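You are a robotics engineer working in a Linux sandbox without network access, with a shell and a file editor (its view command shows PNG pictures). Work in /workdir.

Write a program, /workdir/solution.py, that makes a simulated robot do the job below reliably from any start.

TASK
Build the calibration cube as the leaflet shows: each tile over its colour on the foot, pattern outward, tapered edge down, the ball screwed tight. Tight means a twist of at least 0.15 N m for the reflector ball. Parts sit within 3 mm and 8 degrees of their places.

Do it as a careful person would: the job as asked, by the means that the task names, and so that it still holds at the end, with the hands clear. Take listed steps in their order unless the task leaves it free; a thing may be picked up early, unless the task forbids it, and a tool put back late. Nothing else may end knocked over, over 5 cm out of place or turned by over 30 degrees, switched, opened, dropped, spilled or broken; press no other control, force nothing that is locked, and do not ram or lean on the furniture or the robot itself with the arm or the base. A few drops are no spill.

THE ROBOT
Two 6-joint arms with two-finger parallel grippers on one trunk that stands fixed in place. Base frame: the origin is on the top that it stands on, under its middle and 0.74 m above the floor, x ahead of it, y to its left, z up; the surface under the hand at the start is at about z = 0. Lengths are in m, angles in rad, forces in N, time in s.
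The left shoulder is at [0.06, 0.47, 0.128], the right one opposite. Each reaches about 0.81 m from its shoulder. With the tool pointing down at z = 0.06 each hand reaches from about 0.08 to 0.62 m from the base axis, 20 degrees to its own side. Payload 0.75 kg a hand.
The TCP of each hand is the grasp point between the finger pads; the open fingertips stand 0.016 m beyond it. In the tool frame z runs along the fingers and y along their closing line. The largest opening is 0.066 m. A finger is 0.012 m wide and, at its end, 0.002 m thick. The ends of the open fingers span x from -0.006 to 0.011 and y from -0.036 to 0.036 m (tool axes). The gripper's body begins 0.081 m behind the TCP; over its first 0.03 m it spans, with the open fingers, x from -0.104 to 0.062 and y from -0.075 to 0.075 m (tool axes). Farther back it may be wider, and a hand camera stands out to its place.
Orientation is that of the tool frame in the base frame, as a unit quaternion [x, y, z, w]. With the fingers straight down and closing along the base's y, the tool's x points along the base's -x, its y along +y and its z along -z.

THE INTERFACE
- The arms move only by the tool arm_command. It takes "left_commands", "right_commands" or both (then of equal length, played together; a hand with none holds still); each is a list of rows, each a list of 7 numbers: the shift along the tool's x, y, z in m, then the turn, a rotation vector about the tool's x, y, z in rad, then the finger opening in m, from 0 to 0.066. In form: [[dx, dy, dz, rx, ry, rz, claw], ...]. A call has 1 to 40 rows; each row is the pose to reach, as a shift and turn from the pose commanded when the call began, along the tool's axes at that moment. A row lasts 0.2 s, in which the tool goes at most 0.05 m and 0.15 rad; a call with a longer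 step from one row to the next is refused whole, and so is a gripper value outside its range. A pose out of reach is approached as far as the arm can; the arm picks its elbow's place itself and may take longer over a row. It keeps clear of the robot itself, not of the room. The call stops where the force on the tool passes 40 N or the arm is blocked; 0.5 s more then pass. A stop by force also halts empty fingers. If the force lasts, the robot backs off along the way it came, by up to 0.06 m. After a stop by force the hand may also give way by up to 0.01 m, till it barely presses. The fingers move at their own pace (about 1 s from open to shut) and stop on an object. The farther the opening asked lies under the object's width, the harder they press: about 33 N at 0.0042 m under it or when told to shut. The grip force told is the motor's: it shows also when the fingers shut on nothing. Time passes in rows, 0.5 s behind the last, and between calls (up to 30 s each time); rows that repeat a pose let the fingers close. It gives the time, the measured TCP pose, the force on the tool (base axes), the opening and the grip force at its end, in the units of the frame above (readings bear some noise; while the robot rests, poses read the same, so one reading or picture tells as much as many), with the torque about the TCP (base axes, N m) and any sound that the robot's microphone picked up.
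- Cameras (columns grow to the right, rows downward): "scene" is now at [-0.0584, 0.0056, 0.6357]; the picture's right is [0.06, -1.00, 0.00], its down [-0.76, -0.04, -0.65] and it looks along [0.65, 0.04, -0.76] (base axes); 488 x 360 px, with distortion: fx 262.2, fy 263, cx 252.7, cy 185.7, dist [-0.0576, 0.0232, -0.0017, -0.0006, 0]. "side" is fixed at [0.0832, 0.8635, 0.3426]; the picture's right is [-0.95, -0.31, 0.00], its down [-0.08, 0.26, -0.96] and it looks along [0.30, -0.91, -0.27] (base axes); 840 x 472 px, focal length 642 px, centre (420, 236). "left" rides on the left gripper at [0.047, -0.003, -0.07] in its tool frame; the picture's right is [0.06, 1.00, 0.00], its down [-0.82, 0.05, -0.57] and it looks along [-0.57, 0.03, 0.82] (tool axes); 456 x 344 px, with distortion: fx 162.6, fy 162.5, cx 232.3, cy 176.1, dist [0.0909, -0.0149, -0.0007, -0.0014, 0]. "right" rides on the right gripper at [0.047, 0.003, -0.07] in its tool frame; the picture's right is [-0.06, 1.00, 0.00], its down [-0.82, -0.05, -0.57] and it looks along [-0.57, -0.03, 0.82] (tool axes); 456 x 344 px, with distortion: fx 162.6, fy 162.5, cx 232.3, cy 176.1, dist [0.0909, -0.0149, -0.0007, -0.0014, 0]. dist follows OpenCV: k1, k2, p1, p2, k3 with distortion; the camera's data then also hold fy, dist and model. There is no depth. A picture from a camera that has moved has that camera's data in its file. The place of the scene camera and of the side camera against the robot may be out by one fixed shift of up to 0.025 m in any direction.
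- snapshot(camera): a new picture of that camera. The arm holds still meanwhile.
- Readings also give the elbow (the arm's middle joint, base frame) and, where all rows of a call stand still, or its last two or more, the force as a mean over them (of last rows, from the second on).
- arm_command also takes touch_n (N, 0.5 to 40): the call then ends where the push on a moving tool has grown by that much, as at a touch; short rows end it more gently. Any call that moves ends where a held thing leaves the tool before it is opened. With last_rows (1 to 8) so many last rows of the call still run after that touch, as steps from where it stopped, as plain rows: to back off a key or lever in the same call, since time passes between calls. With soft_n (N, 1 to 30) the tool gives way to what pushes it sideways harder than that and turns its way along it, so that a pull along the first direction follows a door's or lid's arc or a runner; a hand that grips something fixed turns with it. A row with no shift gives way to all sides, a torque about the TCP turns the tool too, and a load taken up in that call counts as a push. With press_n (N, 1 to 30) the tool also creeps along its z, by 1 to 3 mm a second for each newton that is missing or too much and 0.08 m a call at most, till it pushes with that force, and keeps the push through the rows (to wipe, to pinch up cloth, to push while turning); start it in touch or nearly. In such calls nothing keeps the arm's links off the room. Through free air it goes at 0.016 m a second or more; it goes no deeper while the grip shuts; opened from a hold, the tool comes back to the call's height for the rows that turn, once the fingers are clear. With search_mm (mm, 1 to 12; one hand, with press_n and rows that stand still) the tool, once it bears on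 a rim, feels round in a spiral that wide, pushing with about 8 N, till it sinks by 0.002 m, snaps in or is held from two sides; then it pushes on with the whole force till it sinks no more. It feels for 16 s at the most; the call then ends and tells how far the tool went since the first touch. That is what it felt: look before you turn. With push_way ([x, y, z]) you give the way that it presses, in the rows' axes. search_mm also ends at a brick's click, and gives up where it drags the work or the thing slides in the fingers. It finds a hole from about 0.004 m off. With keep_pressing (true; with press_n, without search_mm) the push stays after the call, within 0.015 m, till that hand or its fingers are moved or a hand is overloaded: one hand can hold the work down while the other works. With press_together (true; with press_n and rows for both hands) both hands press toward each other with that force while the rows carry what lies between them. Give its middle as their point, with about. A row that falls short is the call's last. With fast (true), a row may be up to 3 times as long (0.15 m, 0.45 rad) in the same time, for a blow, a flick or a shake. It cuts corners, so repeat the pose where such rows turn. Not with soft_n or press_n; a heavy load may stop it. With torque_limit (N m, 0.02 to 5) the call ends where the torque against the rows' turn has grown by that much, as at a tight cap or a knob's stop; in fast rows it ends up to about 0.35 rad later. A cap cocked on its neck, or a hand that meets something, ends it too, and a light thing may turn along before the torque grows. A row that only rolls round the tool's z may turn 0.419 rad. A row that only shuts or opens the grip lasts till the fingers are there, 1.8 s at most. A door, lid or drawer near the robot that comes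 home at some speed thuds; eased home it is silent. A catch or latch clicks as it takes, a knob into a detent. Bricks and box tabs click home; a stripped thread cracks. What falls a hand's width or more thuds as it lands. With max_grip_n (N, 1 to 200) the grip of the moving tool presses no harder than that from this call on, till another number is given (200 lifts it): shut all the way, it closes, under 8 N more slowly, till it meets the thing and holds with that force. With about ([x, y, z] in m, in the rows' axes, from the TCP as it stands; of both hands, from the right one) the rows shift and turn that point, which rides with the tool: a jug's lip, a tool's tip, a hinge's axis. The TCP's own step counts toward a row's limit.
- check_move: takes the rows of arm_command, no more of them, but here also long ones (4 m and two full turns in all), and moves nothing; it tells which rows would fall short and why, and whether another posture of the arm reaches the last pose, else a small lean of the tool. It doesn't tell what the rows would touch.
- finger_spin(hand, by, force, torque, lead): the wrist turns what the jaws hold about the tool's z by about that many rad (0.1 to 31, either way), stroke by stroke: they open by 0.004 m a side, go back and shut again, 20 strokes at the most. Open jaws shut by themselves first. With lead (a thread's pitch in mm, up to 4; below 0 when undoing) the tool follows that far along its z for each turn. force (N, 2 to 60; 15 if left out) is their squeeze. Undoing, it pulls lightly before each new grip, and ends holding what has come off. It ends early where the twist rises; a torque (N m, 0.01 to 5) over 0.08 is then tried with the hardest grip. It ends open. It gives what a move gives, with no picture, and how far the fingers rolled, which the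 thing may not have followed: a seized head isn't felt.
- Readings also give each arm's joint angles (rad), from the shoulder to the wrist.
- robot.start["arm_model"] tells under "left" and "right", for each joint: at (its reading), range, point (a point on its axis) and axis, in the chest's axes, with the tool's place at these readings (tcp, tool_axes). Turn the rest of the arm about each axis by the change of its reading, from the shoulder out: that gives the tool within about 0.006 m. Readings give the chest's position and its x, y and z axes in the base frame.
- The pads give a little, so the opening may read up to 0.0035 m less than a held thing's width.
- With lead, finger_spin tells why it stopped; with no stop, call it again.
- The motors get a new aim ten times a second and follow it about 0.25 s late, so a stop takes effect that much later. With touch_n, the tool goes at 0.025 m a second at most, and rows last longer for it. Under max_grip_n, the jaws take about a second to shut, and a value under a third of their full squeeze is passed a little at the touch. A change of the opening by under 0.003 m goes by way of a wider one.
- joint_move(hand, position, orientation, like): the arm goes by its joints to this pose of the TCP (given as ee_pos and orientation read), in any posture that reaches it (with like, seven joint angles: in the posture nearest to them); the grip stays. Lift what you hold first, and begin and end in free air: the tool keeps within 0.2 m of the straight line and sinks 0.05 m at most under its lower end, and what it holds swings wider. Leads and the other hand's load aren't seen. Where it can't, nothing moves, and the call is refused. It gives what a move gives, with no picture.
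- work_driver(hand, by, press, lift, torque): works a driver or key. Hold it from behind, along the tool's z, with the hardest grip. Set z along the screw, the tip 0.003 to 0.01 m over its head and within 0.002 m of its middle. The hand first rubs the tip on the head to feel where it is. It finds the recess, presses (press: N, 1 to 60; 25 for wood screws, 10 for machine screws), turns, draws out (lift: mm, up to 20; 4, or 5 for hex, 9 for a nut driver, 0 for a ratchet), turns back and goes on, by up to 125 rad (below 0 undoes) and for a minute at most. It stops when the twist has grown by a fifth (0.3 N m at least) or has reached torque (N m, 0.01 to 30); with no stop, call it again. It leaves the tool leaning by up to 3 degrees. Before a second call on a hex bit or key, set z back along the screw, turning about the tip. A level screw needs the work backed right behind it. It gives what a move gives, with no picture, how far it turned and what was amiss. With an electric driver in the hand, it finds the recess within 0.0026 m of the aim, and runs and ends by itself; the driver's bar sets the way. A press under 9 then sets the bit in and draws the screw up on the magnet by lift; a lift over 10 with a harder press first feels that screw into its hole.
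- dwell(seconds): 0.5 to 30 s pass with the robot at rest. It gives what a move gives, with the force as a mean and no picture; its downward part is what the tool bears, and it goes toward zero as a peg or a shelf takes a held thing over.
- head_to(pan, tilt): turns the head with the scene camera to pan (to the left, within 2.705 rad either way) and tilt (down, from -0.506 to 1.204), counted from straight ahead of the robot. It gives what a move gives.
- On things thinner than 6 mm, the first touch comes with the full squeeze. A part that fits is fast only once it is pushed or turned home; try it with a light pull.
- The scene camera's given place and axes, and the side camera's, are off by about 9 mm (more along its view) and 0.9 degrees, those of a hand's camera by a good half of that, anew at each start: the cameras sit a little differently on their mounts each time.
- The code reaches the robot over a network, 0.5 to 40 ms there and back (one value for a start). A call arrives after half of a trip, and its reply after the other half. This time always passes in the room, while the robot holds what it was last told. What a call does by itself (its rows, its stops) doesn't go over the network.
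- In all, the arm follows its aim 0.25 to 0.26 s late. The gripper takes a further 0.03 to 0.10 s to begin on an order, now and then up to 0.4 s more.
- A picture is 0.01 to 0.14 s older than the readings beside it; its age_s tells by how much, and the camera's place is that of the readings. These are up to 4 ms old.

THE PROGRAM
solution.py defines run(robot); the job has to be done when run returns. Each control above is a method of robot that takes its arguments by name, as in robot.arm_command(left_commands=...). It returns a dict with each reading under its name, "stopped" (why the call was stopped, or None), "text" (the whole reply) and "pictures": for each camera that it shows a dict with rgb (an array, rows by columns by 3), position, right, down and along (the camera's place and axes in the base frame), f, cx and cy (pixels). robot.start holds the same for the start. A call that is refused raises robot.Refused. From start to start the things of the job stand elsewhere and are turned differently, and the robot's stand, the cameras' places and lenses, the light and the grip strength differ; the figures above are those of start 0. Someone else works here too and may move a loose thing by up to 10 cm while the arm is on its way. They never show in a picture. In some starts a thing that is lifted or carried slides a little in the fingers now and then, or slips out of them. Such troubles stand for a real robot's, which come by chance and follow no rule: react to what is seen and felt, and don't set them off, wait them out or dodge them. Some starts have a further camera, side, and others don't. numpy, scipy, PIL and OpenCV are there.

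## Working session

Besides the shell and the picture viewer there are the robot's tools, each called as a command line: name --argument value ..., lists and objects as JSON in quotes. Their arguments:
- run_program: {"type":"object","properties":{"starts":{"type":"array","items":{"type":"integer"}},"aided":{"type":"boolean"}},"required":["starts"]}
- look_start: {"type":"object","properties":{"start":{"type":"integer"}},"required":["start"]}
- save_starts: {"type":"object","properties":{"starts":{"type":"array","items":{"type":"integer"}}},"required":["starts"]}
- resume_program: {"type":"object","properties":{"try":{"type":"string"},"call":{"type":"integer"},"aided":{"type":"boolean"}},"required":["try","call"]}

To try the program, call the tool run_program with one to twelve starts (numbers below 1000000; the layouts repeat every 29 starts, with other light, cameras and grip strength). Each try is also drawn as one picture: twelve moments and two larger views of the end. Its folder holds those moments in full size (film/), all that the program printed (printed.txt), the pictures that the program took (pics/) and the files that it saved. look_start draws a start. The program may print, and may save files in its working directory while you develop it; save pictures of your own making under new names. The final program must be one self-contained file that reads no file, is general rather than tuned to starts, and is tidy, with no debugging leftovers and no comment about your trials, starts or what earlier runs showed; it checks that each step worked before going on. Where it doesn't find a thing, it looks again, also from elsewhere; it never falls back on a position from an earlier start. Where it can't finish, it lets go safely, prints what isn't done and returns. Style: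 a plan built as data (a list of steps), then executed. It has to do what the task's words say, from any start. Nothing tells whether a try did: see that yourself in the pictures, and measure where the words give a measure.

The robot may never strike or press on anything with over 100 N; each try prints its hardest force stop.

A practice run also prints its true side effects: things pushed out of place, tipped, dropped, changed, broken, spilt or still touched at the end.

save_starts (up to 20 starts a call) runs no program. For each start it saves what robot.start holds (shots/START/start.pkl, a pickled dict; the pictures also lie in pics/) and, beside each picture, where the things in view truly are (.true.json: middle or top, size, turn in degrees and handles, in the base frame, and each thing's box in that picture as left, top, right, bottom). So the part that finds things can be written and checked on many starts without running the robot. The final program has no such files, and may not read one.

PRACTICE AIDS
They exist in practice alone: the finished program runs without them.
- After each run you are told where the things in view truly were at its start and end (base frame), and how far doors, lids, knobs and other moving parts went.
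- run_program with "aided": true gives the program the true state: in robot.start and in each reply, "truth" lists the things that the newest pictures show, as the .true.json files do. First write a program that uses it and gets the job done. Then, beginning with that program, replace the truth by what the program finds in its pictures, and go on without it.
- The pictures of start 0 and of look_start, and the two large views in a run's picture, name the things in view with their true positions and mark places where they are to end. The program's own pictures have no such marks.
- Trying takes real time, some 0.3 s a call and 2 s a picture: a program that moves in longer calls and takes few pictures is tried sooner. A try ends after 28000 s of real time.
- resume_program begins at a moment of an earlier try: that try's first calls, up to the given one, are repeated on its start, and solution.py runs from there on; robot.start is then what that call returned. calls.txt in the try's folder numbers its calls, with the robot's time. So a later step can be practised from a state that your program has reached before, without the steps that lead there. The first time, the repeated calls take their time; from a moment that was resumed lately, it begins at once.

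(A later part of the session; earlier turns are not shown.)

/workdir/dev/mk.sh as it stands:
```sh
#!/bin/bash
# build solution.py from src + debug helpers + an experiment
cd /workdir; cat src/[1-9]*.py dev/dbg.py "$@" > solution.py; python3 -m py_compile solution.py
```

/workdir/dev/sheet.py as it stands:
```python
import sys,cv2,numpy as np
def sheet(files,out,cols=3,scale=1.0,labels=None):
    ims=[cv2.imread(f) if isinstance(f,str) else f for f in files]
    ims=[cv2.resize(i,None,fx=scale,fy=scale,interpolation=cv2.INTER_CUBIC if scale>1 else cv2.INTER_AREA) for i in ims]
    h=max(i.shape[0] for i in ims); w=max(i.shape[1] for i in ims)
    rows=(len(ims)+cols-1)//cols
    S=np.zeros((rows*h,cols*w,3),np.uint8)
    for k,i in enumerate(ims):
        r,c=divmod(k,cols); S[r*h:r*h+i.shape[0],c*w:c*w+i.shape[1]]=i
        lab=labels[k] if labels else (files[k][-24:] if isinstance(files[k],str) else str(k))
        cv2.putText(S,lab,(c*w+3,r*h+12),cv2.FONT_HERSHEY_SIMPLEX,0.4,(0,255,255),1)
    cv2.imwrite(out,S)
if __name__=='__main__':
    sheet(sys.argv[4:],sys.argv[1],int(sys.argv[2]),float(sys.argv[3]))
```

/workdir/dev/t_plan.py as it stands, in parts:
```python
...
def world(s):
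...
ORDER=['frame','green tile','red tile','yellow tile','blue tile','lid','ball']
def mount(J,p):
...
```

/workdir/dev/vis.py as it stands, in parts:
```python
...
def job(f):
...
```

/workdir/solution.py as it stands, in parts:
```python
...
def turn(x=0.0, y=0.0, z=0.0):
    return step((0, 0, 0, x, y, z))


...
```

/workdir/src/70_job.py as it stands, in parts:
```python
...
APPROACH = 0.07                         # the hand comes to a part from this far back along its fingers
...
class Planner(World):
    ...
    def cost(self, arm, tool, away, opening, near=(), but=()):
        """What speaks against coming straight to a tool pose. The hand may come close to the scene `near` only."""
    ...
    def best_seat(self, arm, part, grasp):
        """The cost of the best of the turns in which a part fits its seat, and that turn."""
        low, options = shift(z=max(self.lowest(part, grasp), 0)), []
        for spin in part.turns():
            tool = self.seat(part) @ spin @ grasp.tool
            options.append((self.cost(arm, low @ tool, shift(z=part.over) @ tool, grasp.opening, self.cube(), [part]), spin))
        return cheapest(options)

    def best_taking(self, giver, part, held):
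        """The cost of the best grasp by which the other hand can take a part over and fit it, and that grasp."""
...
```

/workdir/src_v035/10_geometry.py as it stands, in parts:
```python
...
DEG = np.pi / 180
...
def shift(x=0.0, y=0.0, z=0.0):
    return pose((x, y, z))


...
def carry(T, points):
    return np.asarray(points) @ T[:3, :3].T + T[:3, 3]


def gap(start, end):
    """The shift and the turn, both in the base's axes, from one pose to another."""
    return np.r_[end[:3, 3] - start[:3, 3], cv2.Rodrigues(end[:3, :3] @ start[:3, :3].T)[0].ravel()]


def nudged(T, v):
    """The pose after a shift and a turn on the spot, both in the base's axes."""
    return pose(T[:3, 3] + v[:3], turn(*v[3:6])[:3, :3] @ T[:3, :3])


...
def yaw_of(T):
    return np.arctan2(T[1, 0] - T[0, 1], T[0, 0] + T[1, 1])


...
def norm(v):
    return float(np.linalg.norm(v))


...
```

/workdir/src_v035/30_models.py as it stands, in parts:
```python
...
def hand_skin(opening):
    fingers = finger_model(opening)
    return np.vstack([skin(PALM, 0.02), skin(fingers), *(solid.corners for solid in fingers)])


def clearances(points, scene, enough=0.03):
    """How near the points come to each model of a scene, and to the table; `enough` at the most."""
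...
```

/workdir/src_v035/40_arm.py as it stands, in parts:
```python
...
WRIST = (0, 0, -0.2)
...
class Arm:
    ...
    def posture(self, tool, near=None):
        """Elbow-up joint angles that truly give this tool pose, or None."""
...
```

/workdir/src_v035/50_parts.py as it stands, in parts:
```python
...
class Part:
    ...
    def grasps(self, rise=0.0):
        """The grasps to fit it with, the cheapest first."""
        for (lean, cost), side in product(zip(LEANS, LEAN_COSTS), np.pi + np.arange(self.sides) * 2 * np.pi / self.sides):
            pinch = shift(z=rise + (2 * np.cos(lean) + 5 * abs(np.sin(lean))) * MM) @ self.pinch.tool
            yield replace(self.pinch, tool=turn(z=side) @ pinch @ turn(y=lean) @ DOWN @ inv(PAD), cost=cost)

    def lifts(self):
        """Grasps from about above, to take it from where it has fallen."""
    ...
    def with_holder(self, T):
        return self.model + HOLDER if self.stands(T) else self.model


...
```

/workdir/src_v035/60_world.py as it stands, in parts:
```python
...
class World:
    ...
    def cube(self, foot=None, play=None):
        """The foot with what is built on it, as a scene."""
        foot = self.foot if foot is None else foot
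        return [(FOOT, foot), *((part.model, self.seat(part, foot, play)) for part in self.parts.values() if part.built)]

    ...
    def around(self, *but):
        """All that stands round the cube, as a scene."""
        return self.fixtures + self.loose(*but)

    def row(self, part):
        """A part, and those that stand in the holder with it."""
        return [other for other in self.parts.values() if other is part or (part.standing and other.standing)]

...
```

View /workdir/runs/036_start130/film.png

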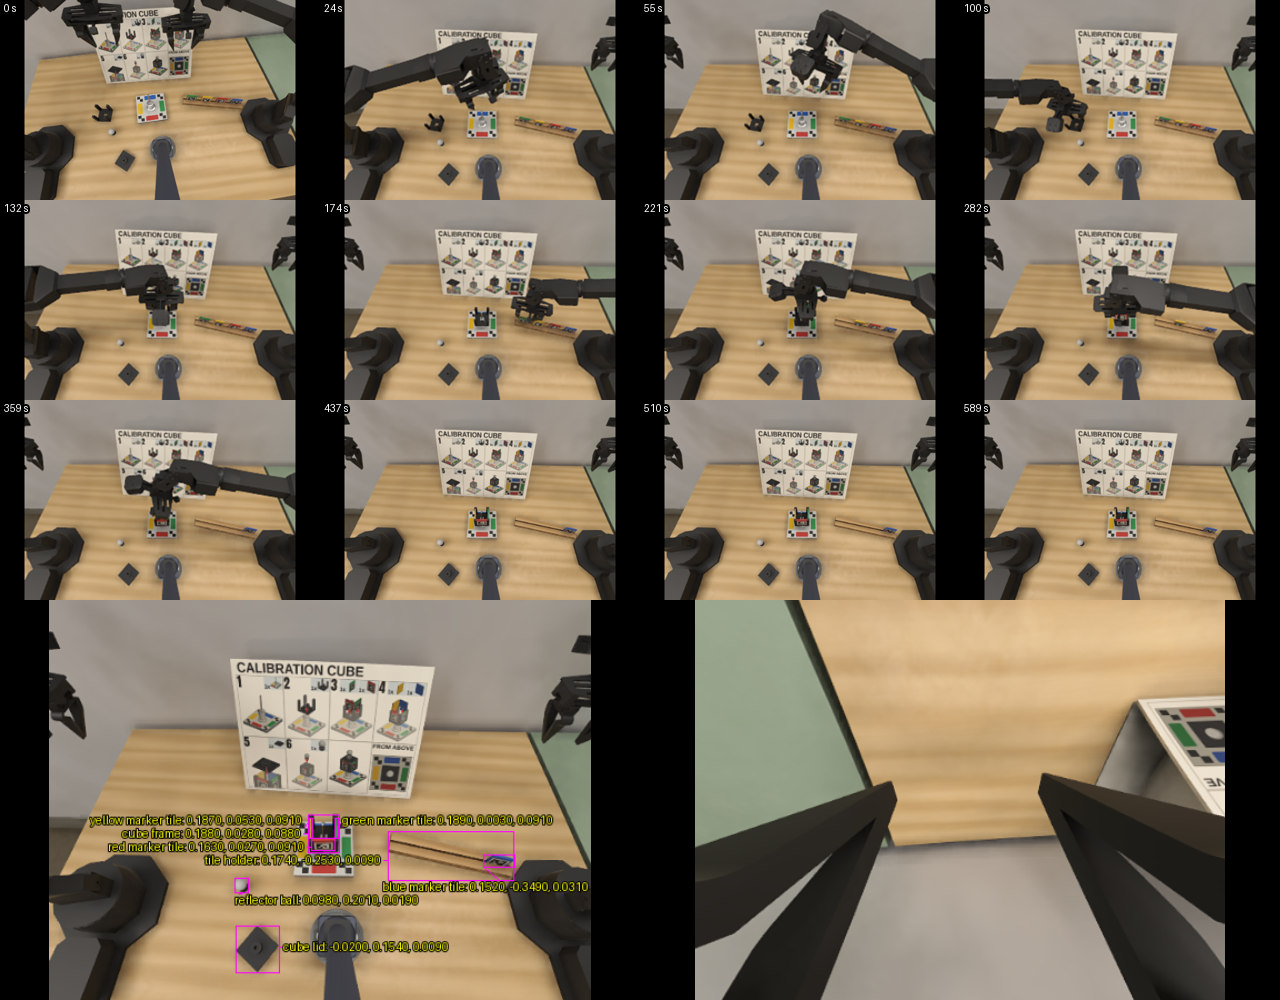

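```bash
cd /workdir; cat dev/vis.py | head -40; cat > dev/t_why.py <<'E'
from t_plan import *
s=int(sys.argv[1]); name=sys.argv[2]
J=world(s)
for n in ORDER[:ORDER.index(name)]: J.parts[n].pose=None; J.parts[n].built=True
p=J.parts[name]; T=p.pose; print(T[:3,3], 'limits', (J.arms[1].limits/DEG).round().tolist())
for g in list(p.grasps())+p.lifts()[:12]:
  for arm in J.arms[1:]:
    tool=T@g.tool; away=tool@shift(z=-APPROACH)
    first=arm.posture(away); last=None if first is None else arm.posture(tool,first)
    pts=np.vstack([carry(nudged(tool,sh*gap(tool,away)),hand_skin(g.opening)) for sh in (0,.3,1)])
    room=clearances(pts,J.around(*J.row(p))+J.cube(),.02)[:-1]
    print(arm.side,'P'*g.passing,round(g.cost,1),'zaxis',tool[:3,2].round(2),'xaxis',tool[:3,0].round(2),None if first is None else (first/DEG).round(),None if last is None else (last/DEG).round(),'room',round(room.min()*1000),room.argmin(),'wrist',round(norm(carry(tool,WRIST)-arm.shoulder),3),'cost',round(J.cost(arm,tool,away,g.opening,[(p.with_holder(T),T)],J.row(p)),1),'seat',round(J.best_seat(arm,p,g)[0],1) if not g.passing else '')
E
OMP_NUM_THREADS=1 python3 dev/t_why.py 14 'blue tile'; grep -n "choose blue" -A12 runs/033_start43/log.txt | cut -c1-250 | head -30; grep calibrate runs/03[34]*/log.txt | cut -c1-200
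```

```text
import glob,pickle,os,sys,time,json
_src=''.join(open(f).read() for f in sorted(glob.glob('/workdir/src/[1-9]*.py')))
exec(compile(_src,'/workdir/view/_all.py','exec'),globals()); open('/workdir/view/_all.py','w').write(_src)
sys.path.insert(0,'/workdir/dev')
from sheet import sheet
np.set_printoptions(precision=3,suppress=True,linewidth=190)
def loadp(f):
    d=pickle.load(open(f,'rb')); return Picture(d['pic']),d
def ee(r,h): return pose(r[h+'_ee_pos'],Rotation.from_quat(r[h+'_orientation']).as_matrix())
def mmdeg(v): return np.r_[v[:3]*1000,np.degrees(v[3:6])]
def draw(pic,scene,count=1,zoom=1,gamma=0.7,crop=None,reach=3):
    im=(255*(pic.rgb[...,::-1]/255)**gamma).astype(np.uint8)
    im=cv2.resize(im,None,fx=zoom,fy=zoom,interpolation=cv2.INTER_CUBIC); allp=[]
    for k in range(count):
        P,n,at,ok=trace(pic,scene,k,reach)
        uv=pic.project(carry(scene[k][1],P)); m=np.abs((uv*n).sum(1)-at); allp.append(uv)
        for p,o,e in zip(uv,ok,m):
            cv2.circle(im,tuple(int(round(((c+.5)*zoom-.5)*16)) for c in p),int(16*max(1,zoom*.5)),(0,255,0) if o and e<1.3 else (0,0,255) if not o else (255,0,255),-1,cv2.LINE_AA,4)
    if crop is True:
        a=np.vstack(allp); crop=(*(a.min(0)-25).clip(0),*(a.max(0)+25)) if len(a) else None
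    if crop is not None: im=im[int(crop[1]*zoom):int(crop[3]*zoom),int(crop[0]*zoom):int(crop[2]*zoom)]
    return im
def true_pose(t): return shift(*t['centre'][:2],t['foot_top_z'][0])@turn(z=t['yaw']*DEG)
def truth(s):
    T={}
    for f in glob.glob(f'/workdir/shots/{s%29}/pics/*.true.json'):
        for t in json.load(open(f))['things']: T[t['name']]=t
    return T
def restore(J,st):
    J.table=st.get('table') or (np.array([-.05,-.55]),np.array([.62,.55])); J.foot,J.play,J.eye=st['foot'],st['play'],st['eye']; J.fixtures=[(globals()[n],T) for n,T in st['fixtures']]
    for n,d in st['parts'].items(): vars(J.parts[n]).update(d)
    for a,d in zip(J.arms,st['arms']): vars(a).update(d); a.held=J.parts.get(d['held']); a.grasp=Grasp(**d['grasp']) if d.get('grasp') else None
    return J
class _R: pass
def job(f):
    d=pickle.load(open(glob.glob(f)[0],'rb')); r=_R(); r.start=pickle.load(open('/workdir/shots/0/start.pkl','rb')); J=restore(Job(r),d['state'])
    if 'pic' in d:
        J.pic=Picture(dict(d['pic'],rgb=cv2.imread(glob.glob(f)[0][:-4]+'.jpg')[...,::-1])); J.truth=d['truth']; J.arm=dict(left=J.arms[0],right=J.arms[1]).get(d['camera'])
        if J.arm:
            J.pic.cover(*J.arm.fingers())
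[ 0.153 -0.35   0.006] limits [[-175.0, 175.0], [-104.0, 70.0], [2.0, 178.0], [-175.0, 175.0], [-105.0, 126.0], [-175.0, 175.0]]
right  0 zaxis [ 0. -0. -1.] xaxis [-0.97  0.22 -0.  ] [ 51. -37. 143.   0.  74.  64.] [ 51. -29. 153.   0.  56.  64.] room -19 2 wrist 0.196 cost inf seat 2.0
right  0 zaxis [-0.  0. -1.] xaxis [ 0.97 -0.22 -0.  ] [  54.  -38.  144.   -0.   74. -113.] [  54.  -30.  154.   -0.   56. -113.] room -20 2 wrist 0.194 cost inf seat 2.3
right  0.2 zaxis [ 0.17 -0.04 -0.98] xaxis [-0.96  0.22 -0.17] [ 69. -41. 146. -10.  74.  85.] [ 65. -32. 156. -12.  55.  84.] room -20 2 wrist 0.186 cost inf seat 4.1
right  0.2 zaxis [-0.17  0.04 -0.98] xaxis [ 0.96 -0.22 -0.17] [  39.  -32.  141.    8.   77. -131.] [  42.  -25.  151.    9.   60. -130.] room -20 2 wrist 0.207 cost inf seat 1.2
right  1 zaxis [ 0.33 -0.08 -0.94] xaxis [-0.92  0.21 -0.34] [ 89. -39. 147. -20.  77. 107.] [ 79. -31. 157. -24.  57. 106.] room -20 2 wrist 0.178 cost inf seat inf
right  1 zaxis [-0.33  0.08 -0.94] xaxis [ 0.92 -0.21 -0.34] [  28.  -24.  137.   13.   82. -142.] [  33.  -19.  148.   16.   65. -142.] room -19 2 wrist 0.222 cost inf seat 0.4
right  1.5 zaxis [-0.17  0.04 -0.98] xaxis [-0.96  0.22  0.17] [ 37. -31. 140.   8.  77.  47.] [ 40. -24. 151.   9.  60.  48.] room -18 2 wrist 0.21 cost inf seat 1.0
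right  1.5 zaxis [ 0.17 -0.04 -0.98] xaxis [ 0.96 -0.22  0.17] [ 73. -41. 146. -10.  74. -92.] [ 68. -32. 156. -12.  55. -93.] room -20 2 wrist 0.183 cost inf seat 8.0
right  2.2 zaxis [ 0.49 -0.11 -0.87] xaxis [-0.84  0.19 -0.5 ] [105. -33. 148. -26.  82. 126.] [ 93. -27. 158. -33.  62. 125.] room -20 2 wrist 0.174 cost inf seat inf
right  2.2 zaxis [-0.49  0.11 -0.87] xaxis [ 0.84 -0.19 -0.5 ] [  21.  -14.  134.   16.   86. -151.] [  27.  -11.  145.   20.   71. -151.] room -11 2 wrist 0.238 cost inf seat 0.0
right  4 zaxis [ 0.63 -0.14 -0.77] xaxis [-0.75  0.17 -0.64] [117. -24. 148. -30.  85. 140.] [104. -19. 158. -38.  67. 141.] room -20 2 wrist 0.173 cost inf seat inf
right  4 zaxis [-0.63  0.14 -0.77] xaxis [ 0.75 -0.17 -0.64] [  17.   -5.  130.   18.   91. -156.] [  22.   -3.  142.   22.   77. -157.] room 1 2 wrist 0.253 cost inf seat 0.0
right  5 zaxis [-0.33  0.08 -0.94] xaxis [-0.92  0.21  0.34] [ 27. -22. 137.  13.  81.  36.] [ 31. -17. 148.  15.  65.  36.] room -8 2 wrist 0.225 cost inf seat 0.3
right  5 zaxis [ 0.33 -0.08 -0.94] xaxis [ 0.92 -0.21  0.34] [ 92. -39. 147. -20.  77. -70.] [ 82. -31. 157. -24.  58. -71.] room -20 2 wrist 0.176 cost inf seat inf
right  9 zaxis [-0.49  0.11 -0.87] xaxis [-0.84  0.19  0.5 ] [ 20. -13. 133.  16.  86.  28.] [ 25.  -9. 144.  19.  70.  28.] room 2 2 wrist 0.241 cost 6.3 seat 0.0
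right  9 zaxis [ 0.49 -0.11 -0.87] xaxis [ 0.84 -0.19  0.5 ] [108. -32. 148. -26.  81. -51.] [ 96. -25. 158. -32.  62. -52.] room -20 2 wrist 0.173 cost inf seat inf
right  10 zaxis [ 0.75 -0.17 -0.64] xaxis [-0.63  0.14 -0.77] [125. -13. 147. -31.  88. 151.] [112.  -9. 157. -41.  72. 153.] room -20 2 wrist 0.177 cost inf seat inf
right  10 zaxis [-0.75  0.17 -0.64] xaxis [ 0.63 -0.14 -0.77] [  13.    5.  126.   20.   95. -160.] [  18.    5.  139.   24.   82. -162.] room 8 2 wrist 0.269 cost 7.3 seat 0.1
right  12 zaxis [-0.63  0.14 -0.77] xaxis [-0.75  0.17  0.64] [ 16.  -3. 129.  18.  90.  23.] [ 21.  -1. 141.  22.  76.  22.] room 15 2 wrist 0.257 cost 0.5 seat 0.5
right  12 zaxis [ 0.63 -0.14 -0.77] xaxis [ 0.75 -0.17  0.64] [118. -23. 148. -29.  84. -38.] [106. -17. 158. -38.  67. -37.] room -20 2 wrist 0.174 cost inf seat inf
right  14 zaxis [ 0.84 -0.19 -0.5 ] xaxis [-0.49  0.11 -0.87] [130.  -1. 146. -32.  89. 159.] [118.   1. 156. -42.  76. 162.] room -20 2 wrist 0.184 cost inf seat inf
right  14 zaxis [-0.84  0.19 -0.5 ] xaxis [ 0.49 -0.11 -0.87] [  11.   14.  123.   21.  100. -164.] [  16.   13.  135.   25.   88. -165.] room 16 2 wrist 0.284 cost 5.8 seat inf
right  15 zaxis [-0.75  0.17 -0.64] xaxis [-0.63  0.14  0.77] [ 13.   6. 126.  20.  95.  19.] [ 18.   7. 138.  23.  82.  17.] room 16 2 wrist 0.272 cost 0.4 seat inf
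right  15 zaxis [ 0.75 -0.17 -0.64] xaxis [ 0.63 -0.14  0.77] [126. -11. 147. -31.  87. -28.] [114.  -7. 157. -41.  71. -25.] room -20 2 wrist 0.178 cost inf seat inf
right  18 zaxis [-0.84  0.19 -0.5 ] xaxis [-0.49  0.11  0.87] [ 11.  16. 122.  21.  99.  16.] [ 16.  15. 135.  25.  87.  14.] room 16 2 wrist 0.287 cost inf seat inf
right  18 zaxis [ 0.84 -0.19 -0.5 ] xaxis [ 0.49 -0.11  0.87] [130.   1. 146. -31.  88. -20.] [119.   4. 156. -42.  75. -16.] room -20 2 wrist 0.186 cost inf seat inf
right  21 zaxis [-0.92  0.21 -0.34] xaxis [-0.33  0.08  0.94] [ 10.  25. 119.  22. 104.  14.] [ 14.  23. 132.  26.  93.  11.] room 16 2 wrist 0.3 cost inf seat inf
right  21 zaxis [ 0.92 -0.21 -0.34] xaxis [ 0.33 -0.08  0.94] [133.  13. 143. -32.  90. -13.] [122.  15. 153. -43.  79.  -8.] room -20 2 wrist 0.197 cost inf seat inf
right  24 zaxis [-0.96  0.22 -0.17] xaxis [-0.17  0.04  0.98] [  9.  34. 115.  23. 108.  11.] [ 14.  31. 129.  26.  98.   9.] room 11 7 wrist 0.313 cost inf seat inf
right  24 zaxis [ 0.96 -0.22 -0.17] xaxis [ 0.17 -0.04  0.98] [135.  25. 140. -32.  92.  -8.] [124.  26. 151. -43.  82.  -2.] room -17 2 wrist 0.21 cost inf seat inf
right  28 zaxis [-0.97  0.22 -0.  ] xaxis [-0.  0.  1.] [  9.  43. 112.  24. 113.  10.] [ 13.  39. 127.  27. 103.   7.] room 5 7 wrist 0.324 cost inf seat inf
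right  28 zaxis [ 0.97 -0.22 -0.  ] xaxis [ 0. -0.  1.] [135.  37. 137. -32.  95.  -3.] [124.  36. 148. -43.  87.   3.] room -12 2 wrist 0.224 cost inf seat inf
right P 0.0 zaxis [-0.  0. -1.] xaxis [ 0.97 -0.22 -0.  ] [  54.  -38.  145.   -0.   73. -113.] [  54.  -29.  155.   -0.   54. -113.] room -20 2 wrist 0.19 cost inf seat 
right P 0.0 zaxis [-0.  0. -1.] xaxis [-0.97  0.22  0.  ] [ 51. -37. 144.   0.  73.  64.] [ 51. -28. 154.   0.  54.  64.] room -19 2 wrist 0.193 cost inf seat 
right P 1.6 zaxis [ 0.25 -0.06 -0.97] xaxis [ 0.94 -0.22  0.26] [ 83. -40. 148. -16.  75. -80.] [ 75. -31. 157. -19.  55. -81.] room -20 2 wrist 0.176 cost inf seat 
right P 1.6 zaxis [ 0.25 -0.06 -0.97] xaxis [-0.94  0.22 -0.26] [ 80. -40. 147. -16.  74.  97.] [ 72. -31. 157. -18.  54.  96.] room -20 2 wrist 0.178 cost inf seat 
right P 1.6 zaxis [-0.25  0.06 -0.97] xaxis [ 0.94 -0.22 -0.26] [  33.  -27.  140.   11.   78. -137.] [  37.  -21.  150.   13.   61. -137.] room -20 2 wrist 0.212 cost inf seat 
right P 1.6 zaxis [-0.25  0.06 -0.97] xaxis [-0.94  0.22  0.26] [ 31. -26. 139.  11.  78.  41.] [ 35. -20. 150.  13.  61.  41.] room -13 2 wrist 0.215 cost inf seat 
right P 6.0 zaxis [-0.  0. -1.] xaxis [ 0.97 -0.22 -0.  ] [  54.  -37.  147.   -0.   70. -113.] [  54.  -27.  156.   -0.   51. -113.] room -20 2 wrist 0.183 cost inf seat 
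right P 6.0 zaxis [-0.  0. -1.] xaxis [-0.97  0.22  0.  ] [ 51. -36. 146.   0.  70.  64.] [ 51. -26. 155.   0.  50.  64.] room -19 2 wrist 0.186 cost inf seat 
right P 6.2 zaxis [ 0.49 -0.11 -0.87] xaxis [ 0.84 -0.19  0.5 ] [108. -31. 149. -26.  80. -51.] [ 96. -24. 158. -33.  61. -51.] room -20 2 wrist 0.171 cost inf seat 
right P 6.2 zaxis [ 0.49 -0.11 -0.87] xaxis [-0.84  0.19 -0.5 ] [106. -33. 149. -26.  81. 127.] [ 94. -26. 158. -33.  61. 126.] room -20 2 wrist 0.171 cost inf seat 
right P 6.3 zaxis [-0.49  0.11 -0.87] xaxis [-0.84  0.19  0.5 ] [ 20. -12. 133.  16.  85.  28.] [ 25.  -8. 145.  19.  69.  27.] room 3 2 wrist 0.24 cost 5.8 seat 
right P 6.3 zaxis [-0.49  0.11 -0.87] xaxis [ 0.84 -0.19 -0.5 ] [  21.  -14.  134.   16.   85. -151.] [  26.  -10.  145.   20.   70. -152.] room -11 2 wrist 0.237 cost inf seat 
244:[ 168   427]   choose blue tile right  cost 9 [-10.5   0.   42.4 173.9  -0.   46.6] lean 30 slant 30
245-[ 170   433]   travel right [ 21. -13. 133.  15.  86.  30.]
246-[ 171   433]      measure s070 blue tile 1 0.97 [-0.8 -1.3 -2.4 -0.1  0.1  0.4] mid [ 155.4 -345.5   29.8] tilt 0
247-[ 171   433]      fit s070 33/35 [ 0.   0.  -0.1  0.  -0.   0. ]
248-[ 171   433]      fit s070 33/49 [-0.  -0.  -0.1 -0.   0.   0. ]
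249-[ 171   433]   way_round [0. 0. 0. 0. 0. 0.]
250-[ 171   433]      measure s070 blue tile 1 0.94 [-0.2 -0.1 -0.3 -0.1  0.1  0. ] mid [ 155.3 -345.6   29.5] tilt 0
251-[ 173   437]      measure s071 blue tile 1 0.98 [0.5 0.1 1.3 0.1 0.1 0.2] mid [ 155.8 -345.5   30.8] tilt 0
252-[ 175   441]      measure s072 blue tile 1 0.96 [-0.2  0.  -0.2 -0.1  0.  -0.1] mid [ 155.6 -345.4   30.6] tilt 0
253-[ 176   442]    !! arm_command None ["right hand out of reach, approached as far as the arm can: row 3 (row 3: the arm would meet the robot's body; short by 0.004 m and 0.0 rad)"]
254-[ 176   442]   TROUBLE in settle the right arm was short of its aim
255-[ 176   442]   TROUBLE in take the right arm was short of its aim
256-[ 176   442] recover
--
258:[ 178   447]   choose blue tile right  cost 12 [-12.1   0.   40.9 169.1  -0.   61.6] lean 40 slant 40
259-[ 179   448]   travel right [ 17.  -3. 129.  17.  90.  24.]
260-[ 180   448]      measure s073 blue tile 1 0.89 [-0.7 -0.5 -0.5 -0.1 -0.1  0.6] mid [ 154.9 -345.8   30.1] tilt 0
261-[ 180   448]      fit s073 14/15 [-0.   0.1 -0.   0.1  0.   0. ]
262-[ 180   448]      fit s073 14/53 [ 0.  -0.1 -0.  -0.1 -0.   0. ]
263-[ 180   448]   way_round [0. 0. 0. 0. 0. 0.]
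264-[ 180   448]      measure s073 blue tile 1 0.89 [ 0.  -0.  -0.  -0.  -0.1  0. ] mid [ 154.9 -345.8   30.1] tilt 0
265-[ 182   452]      measure s074 blue tile 1 0.92 [ 0.5  0.2 -0.8 -0.   0.1 -0.3] mid [ 155.4 -345.6   29.3] tilt 0
266-[ 184   456]      measure s075 blue tile 1 0.88 [-0.   0.3  0.5 -0.2  0.1 -0.1] mid [ 155.5 -345.2   29.8] tilt 1
267-[ 185   460]   settle [ 0.1 -0.1  0.8  0.2  0.2  0.1]
268-[ 186   462]   take blue tile F [1.8, 0.2, -0.1] Mz -0.02 w 42.1
269-[ 187   466]       TRUTH blue marker tile [0.15, -0.35, 0.055] yaw -103.0 tilt 0
270-[ 187   466]       TRUTH tile holder [0.173, -0.253, 0.009] yaw -104.0 tilt 0
runs/033_start43/log.txt:[  10    35]   calibrate left bias [ 0.2  0.   0.  -2.6  0.1 -1.5] [ 0.   0.  -0.2] foot [192.3  32.8   0.    0.    0.    0. ]
runs/033_start43/log.txt:[  17    58]   calibrate right bias [ 0.5  0.3 -0.2  1.3 -0.7 -0. ] [ 9.6 -2.1  1.5] foot [192.3  32.8   0.    0.    0.    0. ]
runs/033_start45/log.txt:[  10    36]   calibrate left bias [0.1 0.1 0.1 0.6 0.7 0.1] [ 0.  0. -0.] foot [234.8  78.4   0.    0.    0.    0. ]
runs/033_start45/log.txt:[  17    62]   calibrate right bias [ 1.1 -0.2 -0.  -1.8  3.2 -1.1] [11.   0.3 -1.5] foot [234.8  78.4   0.    0.    0.    0. ]
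runs/033_start55/log.txt:[  10    30]   calibrate left bias [ 0.7  0.2 -0.3 -1.4 -0.6 -1.6] [0.  0.  0.3] foot [339.3  26.6   0.    0.    0.    0. ]
runs/033_start55/log.txt:[  17    52]   calibrate right bias [-1.4  0.   0.2  6.3 -1.9  1.4] [ -0.4 -11.6   1.6] foot [339.3  26.6   0.    0.    0.    0. ]
runs/033_start57/log.txt:[  10    36]   calibrate left bias [-0.9 -0.2  0.1  2.3 -0.5 -1.4] [0. 0. 0.] foot [290.4  78.2   0.    0.    0.    0. ]
runs/033_start57/log.txt:[  17    58]   calibrate right bias [-1.3 -0.4 -0.4  6.2  1.5 -0.7] [13.8 -8.7 -0.2] foot [290.4  78.2   0.    0.    0.    0. ]
runs/033_start58/log.txt:[  10    34]   calibrate left bias [-0.2 -0.2  0.2  2.6 -0.4  2.2] [0.  0.  0.4] foot [284.2  73.8   0.    0.    0.    0. ]
runs/033_start58/log.txt:[  17    59]   calibrate right bias [ 0.6  0.1 -0.3 -0.5 -1.1  1.3] [-4.9 -6.8  0.2] foot [284.2  73.8   0.    0.    0.    0. ]
runs/033_start64/log.txt:[  10    36]   calibrate left bias [-0.4  0.  -0.  -0.8  1.5  2.7] [0.  0.  0.9] foot [286.   80.9   0.    0.    0.    0. ]
runs/033_start64/log.txt:[  17    60]   calibrate right bias [ 0.9  0.1 -0.3 -1.  -2.2 -1.6] [-6.6  0.9 -0.5] foot [286.   80.9   0.    0.    0.    0. ]
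runs/034_start55/log.txt:[  10    30]   calibrate left bias [ 0.6  0.1 -0.1 -1.4 -0.6 -1.8] [0.  0.  0.5] foot [339.7  27.6   0.    0.    0.    0. ]
runs/034_start55/log.txt:[  17    53]   calibrate right bias [-1.4  0.2 -0.2  6.3 -1.7  1.2] [ -0.7 -10.8   1.1] foot [339.7  27.6   0.    0.    0.    0. ]
runs/034_start58/log.txt:[  10    35]   calibrate left bias [-0.2 -0.2  0.3  2.7 -0.5  2.2] [0.  0.  0.4] foot [284.   73.7   0.    0.    0.    0. ]
runs/034_start58/log.txt:[  17    59]   calibrate right bias [ 0.8  0.2 -0.6 -0.5 -1.   1.4] [-3.6 -8.  -0.2] foot [284.   73.7   0.    0.    0.    0. ]
runs/034_start59/log.txt:[  10    35]   calibrate right bias [ 0.2  0.1  0.1  1.9 -1.   0. ] [ 0.   0.  -0.6] foot [236.8 -68.8   0.    0.    0.    0. ]
runs/034_start59/log.txt:[  17    61]   calibrate left bias [-1.2  0.3 -0.5  4.3 -2.6  3.5] [-11.9   8.2   0.5] foot [236.8 -68.8   0.    0.    0.    0. ]
runs/034_start60/log.txt:[  10    37]   calibrate right bias [-0.1  0.1  0.1 -2.   1.  -1.6] [ 0.   0.  -0.2] foot [240.  -27.5   0.    0.    0.    0. ]
runs/034_start60/log.txt:[  17    59]   calibrate left bias [ 0.7  0.3  0.2 -2.3  0.7  0.8] [ 6.7 -4.2  3.5] foot [240.  -27.5   0.    0.    0.    0. ]
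runs/034_start61/log.txt:[  10    33]   calibrate right bias [ 1.5  0.3  0.5 -1.1  0.7  3.4] [0.  0.  4.2] foot [277.1 -68.7   0.    0.    0.    0. ]
runs/034_start61/log.txt:[  17    57]   calibrate left bias [ 1.2 -0.7  1.5 -4.6  0.4 -0.1] [-9.8 -5.9 -2.4] foot [277.1 -68.7   0.    0.    0.    0. ]
runs/034_start66/log.txt:[  10    30]   calibrate right bias [-0.6 -0.3 -0.2  4.6  0.9 -0.2] [ 0.   0.  -0.1] foot [331.1 -13.2   0.    0.    0.    0. ]
runs/034_start66/log.txt:[  17    55]   calibrate left bias [-0.1  0.4 -0.5  0.1  0.3  5.7] [-7.3  9.4  1. ] foot [331.1 -13.2   0.    0.    0.    0. ]
```

```bash
cd /workdir; cp solution.py view/solution_v035.py; dev/mk.sh; cat > dev/t_bias.py <<'E'
from t_plan import *
def biased(s,k):
    rng=np.random.default_rng(1000*s+k); J=world(s)
    common=shift(*rng.normal(0,.006,2))@turn(z=rng.normal(0,.7*DEG))
    J.foot=common@J.foot
    J.fixtures[3:]=[(m,common@T) for m,T in J.fixtures[3:]]
    for p in J.parts.values():
        p.pose=common@p.pose
        if p.slot is not None: p.slot=p.pose
    for a in J.arms: a.bias=np.r_[rng.normal(0,1,6)*np.array([.9,.3,.5,3.5,2,2.5])*DEG,rng.normal(0,1,3)*[.006,.006,.002]]
    return J
if __name__=='__main__':
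  n=int(sys.argv[1])
  for s in map(int,sys.argv[2:]) if sys.argv[2:] else range(29):
    for k in range(n):
      J=biased(s,k); t=time.time()
      print(f'{s:2d} {k}',' | '.join(mount(J,J.parts[n]) for n in ORDER),f'{time.time()-t:.0f}s',flush=True)
E
OMP_NUM_THREADS=1 timeout 500 python3 dev/t_bias.py 12 14 2>&1 | cut -c1-330
```

```text
14 0 fra l   0 14 vl30 | gre r   0 14 vr30 | red r   0 15 vr30 | yel r  10 14 vl30 | blu r -40 14 vr30 | lid l   0 47 vl30 | bal l   0 14 vl30 4s
14 1 fra l   0 14 vl30 | gre r   0 14 vr30 | red r  10 13 vr30 | yel r  10 14 vl30 | blu r -30 14 vr30 | lid l   0 45 vl30 | bal l   0 14 vl30 4s
14 2 fra l   0 14 vl30 | gre r   0 14 vr30 | red r   0 15 vr30 | yel r  10 14 vl30 | blu r -30 14 vr30 | lid l   0 47 vl30 | bal l   0 14 vl30 4s
14 3 fra l   0 14 vl30 | gre r  10 13 vr30 | red r  10 13 vr30 | yel r  20 14 vl30 | blu r -30 14 vr30 | lid l   0 16 vl30 | bal l   0 14 vl30 3s
14 4 fra l   0 14 vl30 | gre r  10 13 vr30 | red r  10 14 vr30 | yel r  20 14 vl30 | blu r -40 14 vr30 | lid l   0 46 vl30 | bal l   0 14 vl30 4s
14 5 fra l   0 14 vl30 | gre r  10 13 vr30 | red r  10 14 vr30 | yel r  20 14 vl30 | blu r -30 14 vr30 | lid l   0 46 vl30 | bal l   0 14 vl30 4s
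14 6 fra l   0 14 vl30 | gre r   0 14 vr30 | red r  10 13 vr30 | yel r  20 14 vl30 | blu r -40 14 vr30 | lid l   0 16 vl30 | bal l   0 14 vl30 5s
14 7 fra l   0 14 vl30 | gre r   0 14 vr30 | red r  10 13 vr30 | yel r  10 14 vl30 | blu r -40 14 vr30 | lid l   0 45 vl30 | bal l   0 14 vl30 5s
14 8 fra l   0 14 vl30 | gre r   0 14 vr30 | red r   0 14 vr30 | yel r  10 14 vl30 | blu r -40 14 vr30 | lid l   0 47 vl30 | bal l   0 14 vl30 5s
14 9 fra l   0 14 vl30 | gre r  10 13 vr30 | red r  10 14 vr30 | yel r  20 14 vl30 | blu r -30 14 vr30 | lid l   0 16 vl30 | bal l   0 14 vl30 4s
14 10 fra l   0 14 vl30 | gre r  10 13 vr30 | red r  10 13 vr30 | yel r  20 14 vl30 | blu r -40 14 vr30 | lid l   0 46 vl30 | bal l   0 14 vl30 4s
14 11 fra l   0 14 vl30 | gre r   0 14 vr30 | red r  10 14 vr30 | yel r  20 14 vl30 | blu r -40 14 vr30 | lid l   0 46 vl30 | bal l   0 14 vl30 5s
```

run_program --starts '[130]' --aided true

```text
start 130: the program ran to its end; ended at 584 s after 183 calls; force stops 0; side effects: none; picture: runs/037_start130/film.png
truly, at the start (base frame, m): cube frame middle [0.183, 0.238, 0.028], turned 171.0 degrees; red marker tile middle [0.169, -0.285, 0.031], turned -103.0 degrees; green marker tile middle [0.199, -0.157, 0.031], turned -103.0 degrees; blue marker tile middle [0.153, -0.35, 0.031], turned -103.0 degrees; yellow marker tile middle [0.184, -0.221, 0.031], turned -103.0 degrees; cube lid middle [-0.02, 0.154, 0.009], turned -127.0 degrees; reflector ball middle [0.098, 0.201, 0.019], turned 72.0 degrees; calibration cube leaflet middle [0.433, 0.02, 0.133], turned -93.0 degrees; tile holder middle [0.176, -0.253, 0.009], turned -103.0 degrees; target foot middle [0.188, 0.028, 0.069], turned -90.0 degrees
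truly, at the end (base frame, m): cube frame middle [0.188, 0.028, 0.088], turned -179.0 degrees; red marker tile middle [0.163, 0.028, 0.091], turned -89.0 degrees; green marker tile middle [0.188, 0.003, 0.091], turned 1.0 degrees; blue marker tile middle [0.153, -0.35, 0.031], turned -103.0 degrees; yellow marker tile middle [0.188, 0.053, 0.091], turned -179.0 degrees; cube lid middle [-0.02, 0.154, 0.009], turned -127.0 degrees; reflector ball middle [0.098, 0.201, 0.019], turned 72.0 degrees; tile holder middle [0.175, -0.253, 0.009], turned -103.0 degrees
Could not slide the blue tile in: no hand can take the blue tile from where it lies.
Could not slide the blue tile in: no hand can take the blue tile from where it lies.
Could not slide the blue tile in: no hand can take the blue tile from where it lies.
Could not slide the blue tile in: no hand can take the blue tile from where it lies.
Could not slide the blue tile in: no hand can take the blue tile from where it lies.
Could not slide the blue tile in: no hand can take the blue tile from where it lies.
Not done: slide the blue tile in; put the lid on; set the ball on the rod; screw the ball tight; take the hands away
```

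```bash
cd /workdir; grep -n "calibrate\|choose" runs/037_start130/log.txt | cut -c1-200; grep -n "===== 5" -A22 runs/037_start130/log.txt | cut -c1-220 | head -40; ls runs/037_start130/step*; cat > dev/t_why.py <<'E'
from t_plan import *
J=job(sys.argv[1]); name=sys.argv[2]
p=J.parts[name]; T=p.pose; print(T[:3,3], [(T[:3,3].round(3),round(yaw_of(T)/DEG)) for m,T in J.fixtures])
for g in list(p.grasps())+p.lifts():
  for arm in J.arms[1:]:
    tool=T@g.tool; away=tool@shift(z=-APPROACH)
    first=arm.posture(away); last=None if first is None else arm.posture(tool,first)
    pts=np.vstack([carry(nudged(tool,sh*gap(tool,away)),hand_skin(g.opening)) for sh in (0,.3,1)])
    room=clearances(pts,J.around(*J.row(p))+J.cube(),.02)[:-1]
    if room.min()>-.012: print(arm.side,'P'*g.passing,round(g.cost,1),'zaxis',tool[:3,2].round(2),'xaxis',tool[:3,0].round(2),None if first is None else (first/DEG).round(),None if last is None else (last/DEG).round(),'room',round(room.min()*1000),room.argmin(),'wrist',round(norm(carry(tool,WRIST)-arm.shoulder),3),'cost',round(J.cost(arm,tool,away,g.opening,[(p.with_holder(T),T)],J.row(p)),1),'seat',round(J.best_seat(arm,p,g)[0],1) if not g.passing else J.best_taking(arm,p,g)[0])
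E
OMP_NUM_THREADS=1 python3 dev/t_why.py $(ls runs/037_start130/step5_*.pkl | head -1) 'blue tile'
```

```text
24:[  10    34]   calibrate left bias [ 1.4 -0.3  0.1 -2.5  0.2 -4.3] [ 0.   0.  -2.4] foot [183.5  30.7   0.    0.    0.   -4. ]
34:[  17    58]   calibrate right bias [-2.8  0.3 -0.1  1.2 -0.6  0.5] [-28.    4.9   1.6] foot [183.5  30.7   0.    0.    0.   -4. ]
47:[  20    66]   choose frame left  cost 0 [  20.   -0.   40. -180.    0.    0.] lean 0 slant 0
86:[  52   168]   choose green tile right  cost 0 [  -4.    0.   44. -180.    0.    0.] lean 0 slant 0
122:[  79   229]   choose red tile right  cost 0.2 [  -1.5    0.    45.3 -179.3    0.    15.7] lean 10 slant 10
171:[ 113   305]   choose yellow tile right  cost 1 [ -1.    0.   46.1   0.  160.   -0. ] lean 20 slant 20
212:[ 145   384]   TROUBLE in choose no hand can take the blue tile from where it lies
226:[ 152   419]   TROUBLE in choose no hand can take the blue tile from where it lies
240:[ 159   456]   TROUBLE in choose no hand can take the blue tile from where it lies
254:[ 166   492]   TROUBLE in choose no hand can take the blue tile from where it lies
268:[ 173   532]   TROUBLE in choose no hand can take the blue tile from where it lies
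282:[ 180   572]   TROUBLE in choose no hand can take the blue tile from where it lies
211:[ 145   384] ===== 5 slide the blue tile in
212-[ 145   384]   TROUBLE in choose no hand can take the blue tile from where it lies
213-[ 145   384] recover
214:[ 147   389] ===== 5 slide the blue tile in
215-[ 150   393]      fit s058 128/128 [ 2.4  2.9 -0.8  0.4 -0.1  0.2]
216-[ 150   393]   find_foot [181.4  27.9   0.    0.    0.   -4. ]
217-[ 150   393]   candidates blue tile [ 121.6 -341.1   32.1]t0 [ 548.9 -516.7    2. ]t90 [ 549.4 -532.7    2. ]t90 [ 122.7 -340.7   32.1]t0
218-[ 151   419]   travel right [ 80. -29. 142. -14.  77. 129.]
219-[ 152   419]   candidates blue tile [ 124.8 -343.9   32.1]t0 [ 138.5 -359.5    2. ]t90 [ 126.  -343.4   32.1]t0 [ 141.7 -364.8    2. ]t90
220-[ 152   419]      measure s059 blue tile 4 1.0 [-0.6 -0.1 -0.7 -0.3  0.3  0.7] mid [ 124.4 -343.9   31.4] tilt 0
221-[ 152   419]      fit s059 107/109 [-0.   0.1 -0.1  0.1 -0.  -0. ]
222-[ 152   419]      fit s059 43/45 [ 0.  -0.1 -0.1 -0.1  0.  -0. ]
223-[ 152   419]   way_round [0. 0. 0. 0. 0. 0.]
224-[ 152   419]      measure s059 blue tile 1 1.0 [ 0.  -0.2 -0.2 -0.1  0.1 -0.1] mid [ 124.5 -344.    31.2] tilt 1
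225-[ 152   419]   identify True
226-[ 152   419]   TROUBLE in choose no hand can take the blue tile from where it lies
227-[ 152   419] recover
228:[ 154   426] ===== 5 slide the blue tile in
229-[ 157   432]      fit s060 128/128 [ 2.5  2.9 -1.   0.3 -0.1  0.2]
230-[ 157   432]   find_foot [181.4  27.9   0.    0.    0.   -4. ]
231-[ 157   432]   candidates blue tile [ 121.6 -341.1   32.1]t0 [ 548.9 -520.3    2. ]t90 [ 561.9 -352.     2. ]t90 [ 122.7 -340.7   32.1]t0
232-[ 158   456]   travel right [ 80. -29. 142. -14.  77. 129.]
233-[ 159   456]   candidates blue tile [ 124.8 -343.9   32.1]t0 [ 138.6 -360.9    2. ]t90 [ 126.  -343.5   32.1]t0 [ 142.6 -365.2    2. ]t90
234-[ 159   456]      measure s061 blue tile 4 0.99 [-0.4 -0.6 -1.  -0.3  0.4  0.8] mid [ 124.6 -344.4   31.2] tilt 1
235-[ 159   456]      fit s061 108/109 [-0.   0.1 -0.2  0.1 -0.1 -0.1]
236-[ 159   456]      fit s061 44/45 [ 0.  -0.1 -0.1 -0.1  0.1 -0. ]
237-[ 159   456]   way_round [0. 0. 0. 0. 0. 0.]
238-[ 159   456]      measure s061 blue tile 1 0.99 [-0.  -0.2 -0.3 -0.1  0.3 -0.1] mid [ 124.7 -344.5   30.8] tilt 1
239-[ 159   456]   identify True
240-[ 159   456]   TROUBLE in choose no hand can take the blue tile from where it lies
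241-[ 159   456] recover
242:[ 161   463] ===== 5 slide the blue tile in
243-[ 164   469]      fit s062 128/128 [ 2.5  2.9 -1.1  0.3 -0.1  0.2]
244-[ 164   469]   find_foot [181.4  27.9   0.    0.    0.   -4. ]
245-[ 164   469]   candidates blue tile [ 121.6 -341.1   32.1]t0 [ 547.1 -532.8    2. ]t90 [ 549.4 -532.7    2. ]t90 [ 122.7 -340.7   32.1]t0
246-[ 165   492]   travel right [ 80. -29. 142. -14.  77. 129.]
247-[ 166   492]   candidates blue tile [ 124.9 -343.8   32.1]t0 [ 138.5 -359.5    2. ]t90 [ 123.4 -343.5   32.1]t0 [ 141.7 -364.8    2. ]t90
248-[ 166   492]      measure s063 blue tile 4 0.98 [-0.7 -0.7 -0.9 -0.3  0.4 -2.9] mid [ 124.3 -344.4   31.2] tilt 0
249-[ 166   492]      fit s063 107/109 [-0.   0.1 -0.1  0.1 -0.1 -0.1]
250-[ 166   492]      fit s063 44/46 [-0.  -0.1 -0.1 -0.1  0.1 -0. ]
runs/037_start130/step0_0.pkl
runs/037_start130/step1_20.pkl
runs/037_start130/step2_52.pkl
runs/037_start130/step3_79.pkl
runs/037_start130/step4_113.pkl
runs/037_start130/step5_145.pkl
runs/037_start130/step5_147.pkl
runs/037_start130/step5_154.pkl
runs/037_start130/step5_161.pkl
runs/037_start130/step5_168.pkl
runs/037_start130/step5_175.pkl
[ 0.125 -0.344  0.006] [(array([0., 0., 0.]), 0), (array([0.06, 0.47, 0.  ]), 0), (array([ 0.06, -0.47,  0.  ]), 0), (array([0.6, 0. , 0. ]), 0), (array([0.335, 0.019, 0.001]), -7)]
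right  10 zaxis [-0.73  0.23 -0.64] xaxis [ 0.61 -0.19 -0.77] [  13.    5.  127.   19.   95. -159.] [  19.    5.  139.   23.   82. -161.] room -7 2 wrist 0.238 cost inf seat 0.2
right  12 zaxis [-0.61  0.19 -0.77] xaxis [-0.73  0.23  0.64] [ 16.  -3. 130.  17.  90.  24.] [ 21.  -1. 141.  21.  76.  23.] room -7 2 wrist 0.228 cost inf seat 2.5
right  14 zaxis [-0.83  0.26 -0.5 ] xaxis [ 0.48 -0.15 -0.87] [  11.   14.  123.   20.  100. -163.] [  16.   13.  136.   24.   88. -164.] room 0 2 wrist 0.251 cost inf seat inf
right  15 zaxis [-0.73  0.23 -0.64] xaxis [-0.61  0.19  0.77] [ 13.   6. 126.  19.  95.  20.] [ 18.   7. 138.  23.  82.  18.] room 3 2 wrist 0.241 cost 6.2 seat inf
right  18 zaxis [-0.83  0.26 -0.5 ] xaxis [-0.48  0.15  0.87] [ 11.  16. 122.  20.  99.  17.] [ 16.  15. 135.  24.  87.  15.] room 12 2 wrist 0.254 cost inf seat inf
right  21 zaxis [-0.9   0.28 -0.34] xaxis [-0.33  0.1   0.94] [  9.  25. 119.  21. 104.  14.] [ 14.  23. 132.  25.  93.  12.] room 12 2 wrist 0.267 cost inf seat inf
right  21 zaxis [ 0.9  -0.28 -0.34] xaxis [ 0.33 -0.1   0.94] [132.  13. 142. -33.  91. -13.] [121.  15. 153. -44.  79.  -8.] room -5 2 wrist 0.227 cost inf seat inf
right  24 zaxis [-0.94  0.3  -0.17] xaxis [-0.17  0.05  0.98] [  9.  34. 116.  22. 109.  12.] [ 14.  31. 129.  26.  98.   9.] room 3 2 wrist 0.279 cost inf seat inf
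right  24 zaxis [ 0.94 -0.3  -0.17] xaxis [ 0.17 -0.05  0.98] [133.  25. 140. -34.  93.  -8.] [123.  26. 150. -44.  83.  -2.] room -6 2 wrist 0.24 cost inf seat inf
right  28 zaxis [-0.95  0.3  -0.  ] xaxis [-0.  0.  1.] [  9.  43. 113.  23. 113.  10.] [ 13.  39. 127.  27. 103.   7.] room 1 2 wrist 0.291 cost inf seat inf
right  28 zaxis [ 0.95 -0.3  -0.  ] xaxis [ 0. -0.  1.] [134.  37. 136. -34.  96.  -3.] [123.  36. 147. -44.  88.   3.] room -10 2 wrist 0.253 cost inf seat inf
right P 14.1 zaxis [-0.67  0.21 -0.71] xaxis [-0.67  0.21  0.71] [ 14.   2. 127.  18.  92.  21.] [ 19.   4. 139.  22.  78.  20.] room -1 2 wrist 0.236 cost inf seat inf
right P 14.1 zaxis [-0.67  0.21 -0.71] xaxis [ 0.67 -0.21 -0.71] [  15.    1.  128.   18.   92. -158.] [  20.    2.  140.   22.   79. -159.] room -11 2 wrist 0.233 cost inf seat inf
right P 20.1 zaxis [-0.67  0.21 -0.71] xaxis [-0.67  0.21  0.71] [ 14.   4. 128.  18.  89.  21.] [ 19.   6. 140.  22.  76.  19.] room -1 2 wrist 0.233 cost inf seat 12.039741027696426
```

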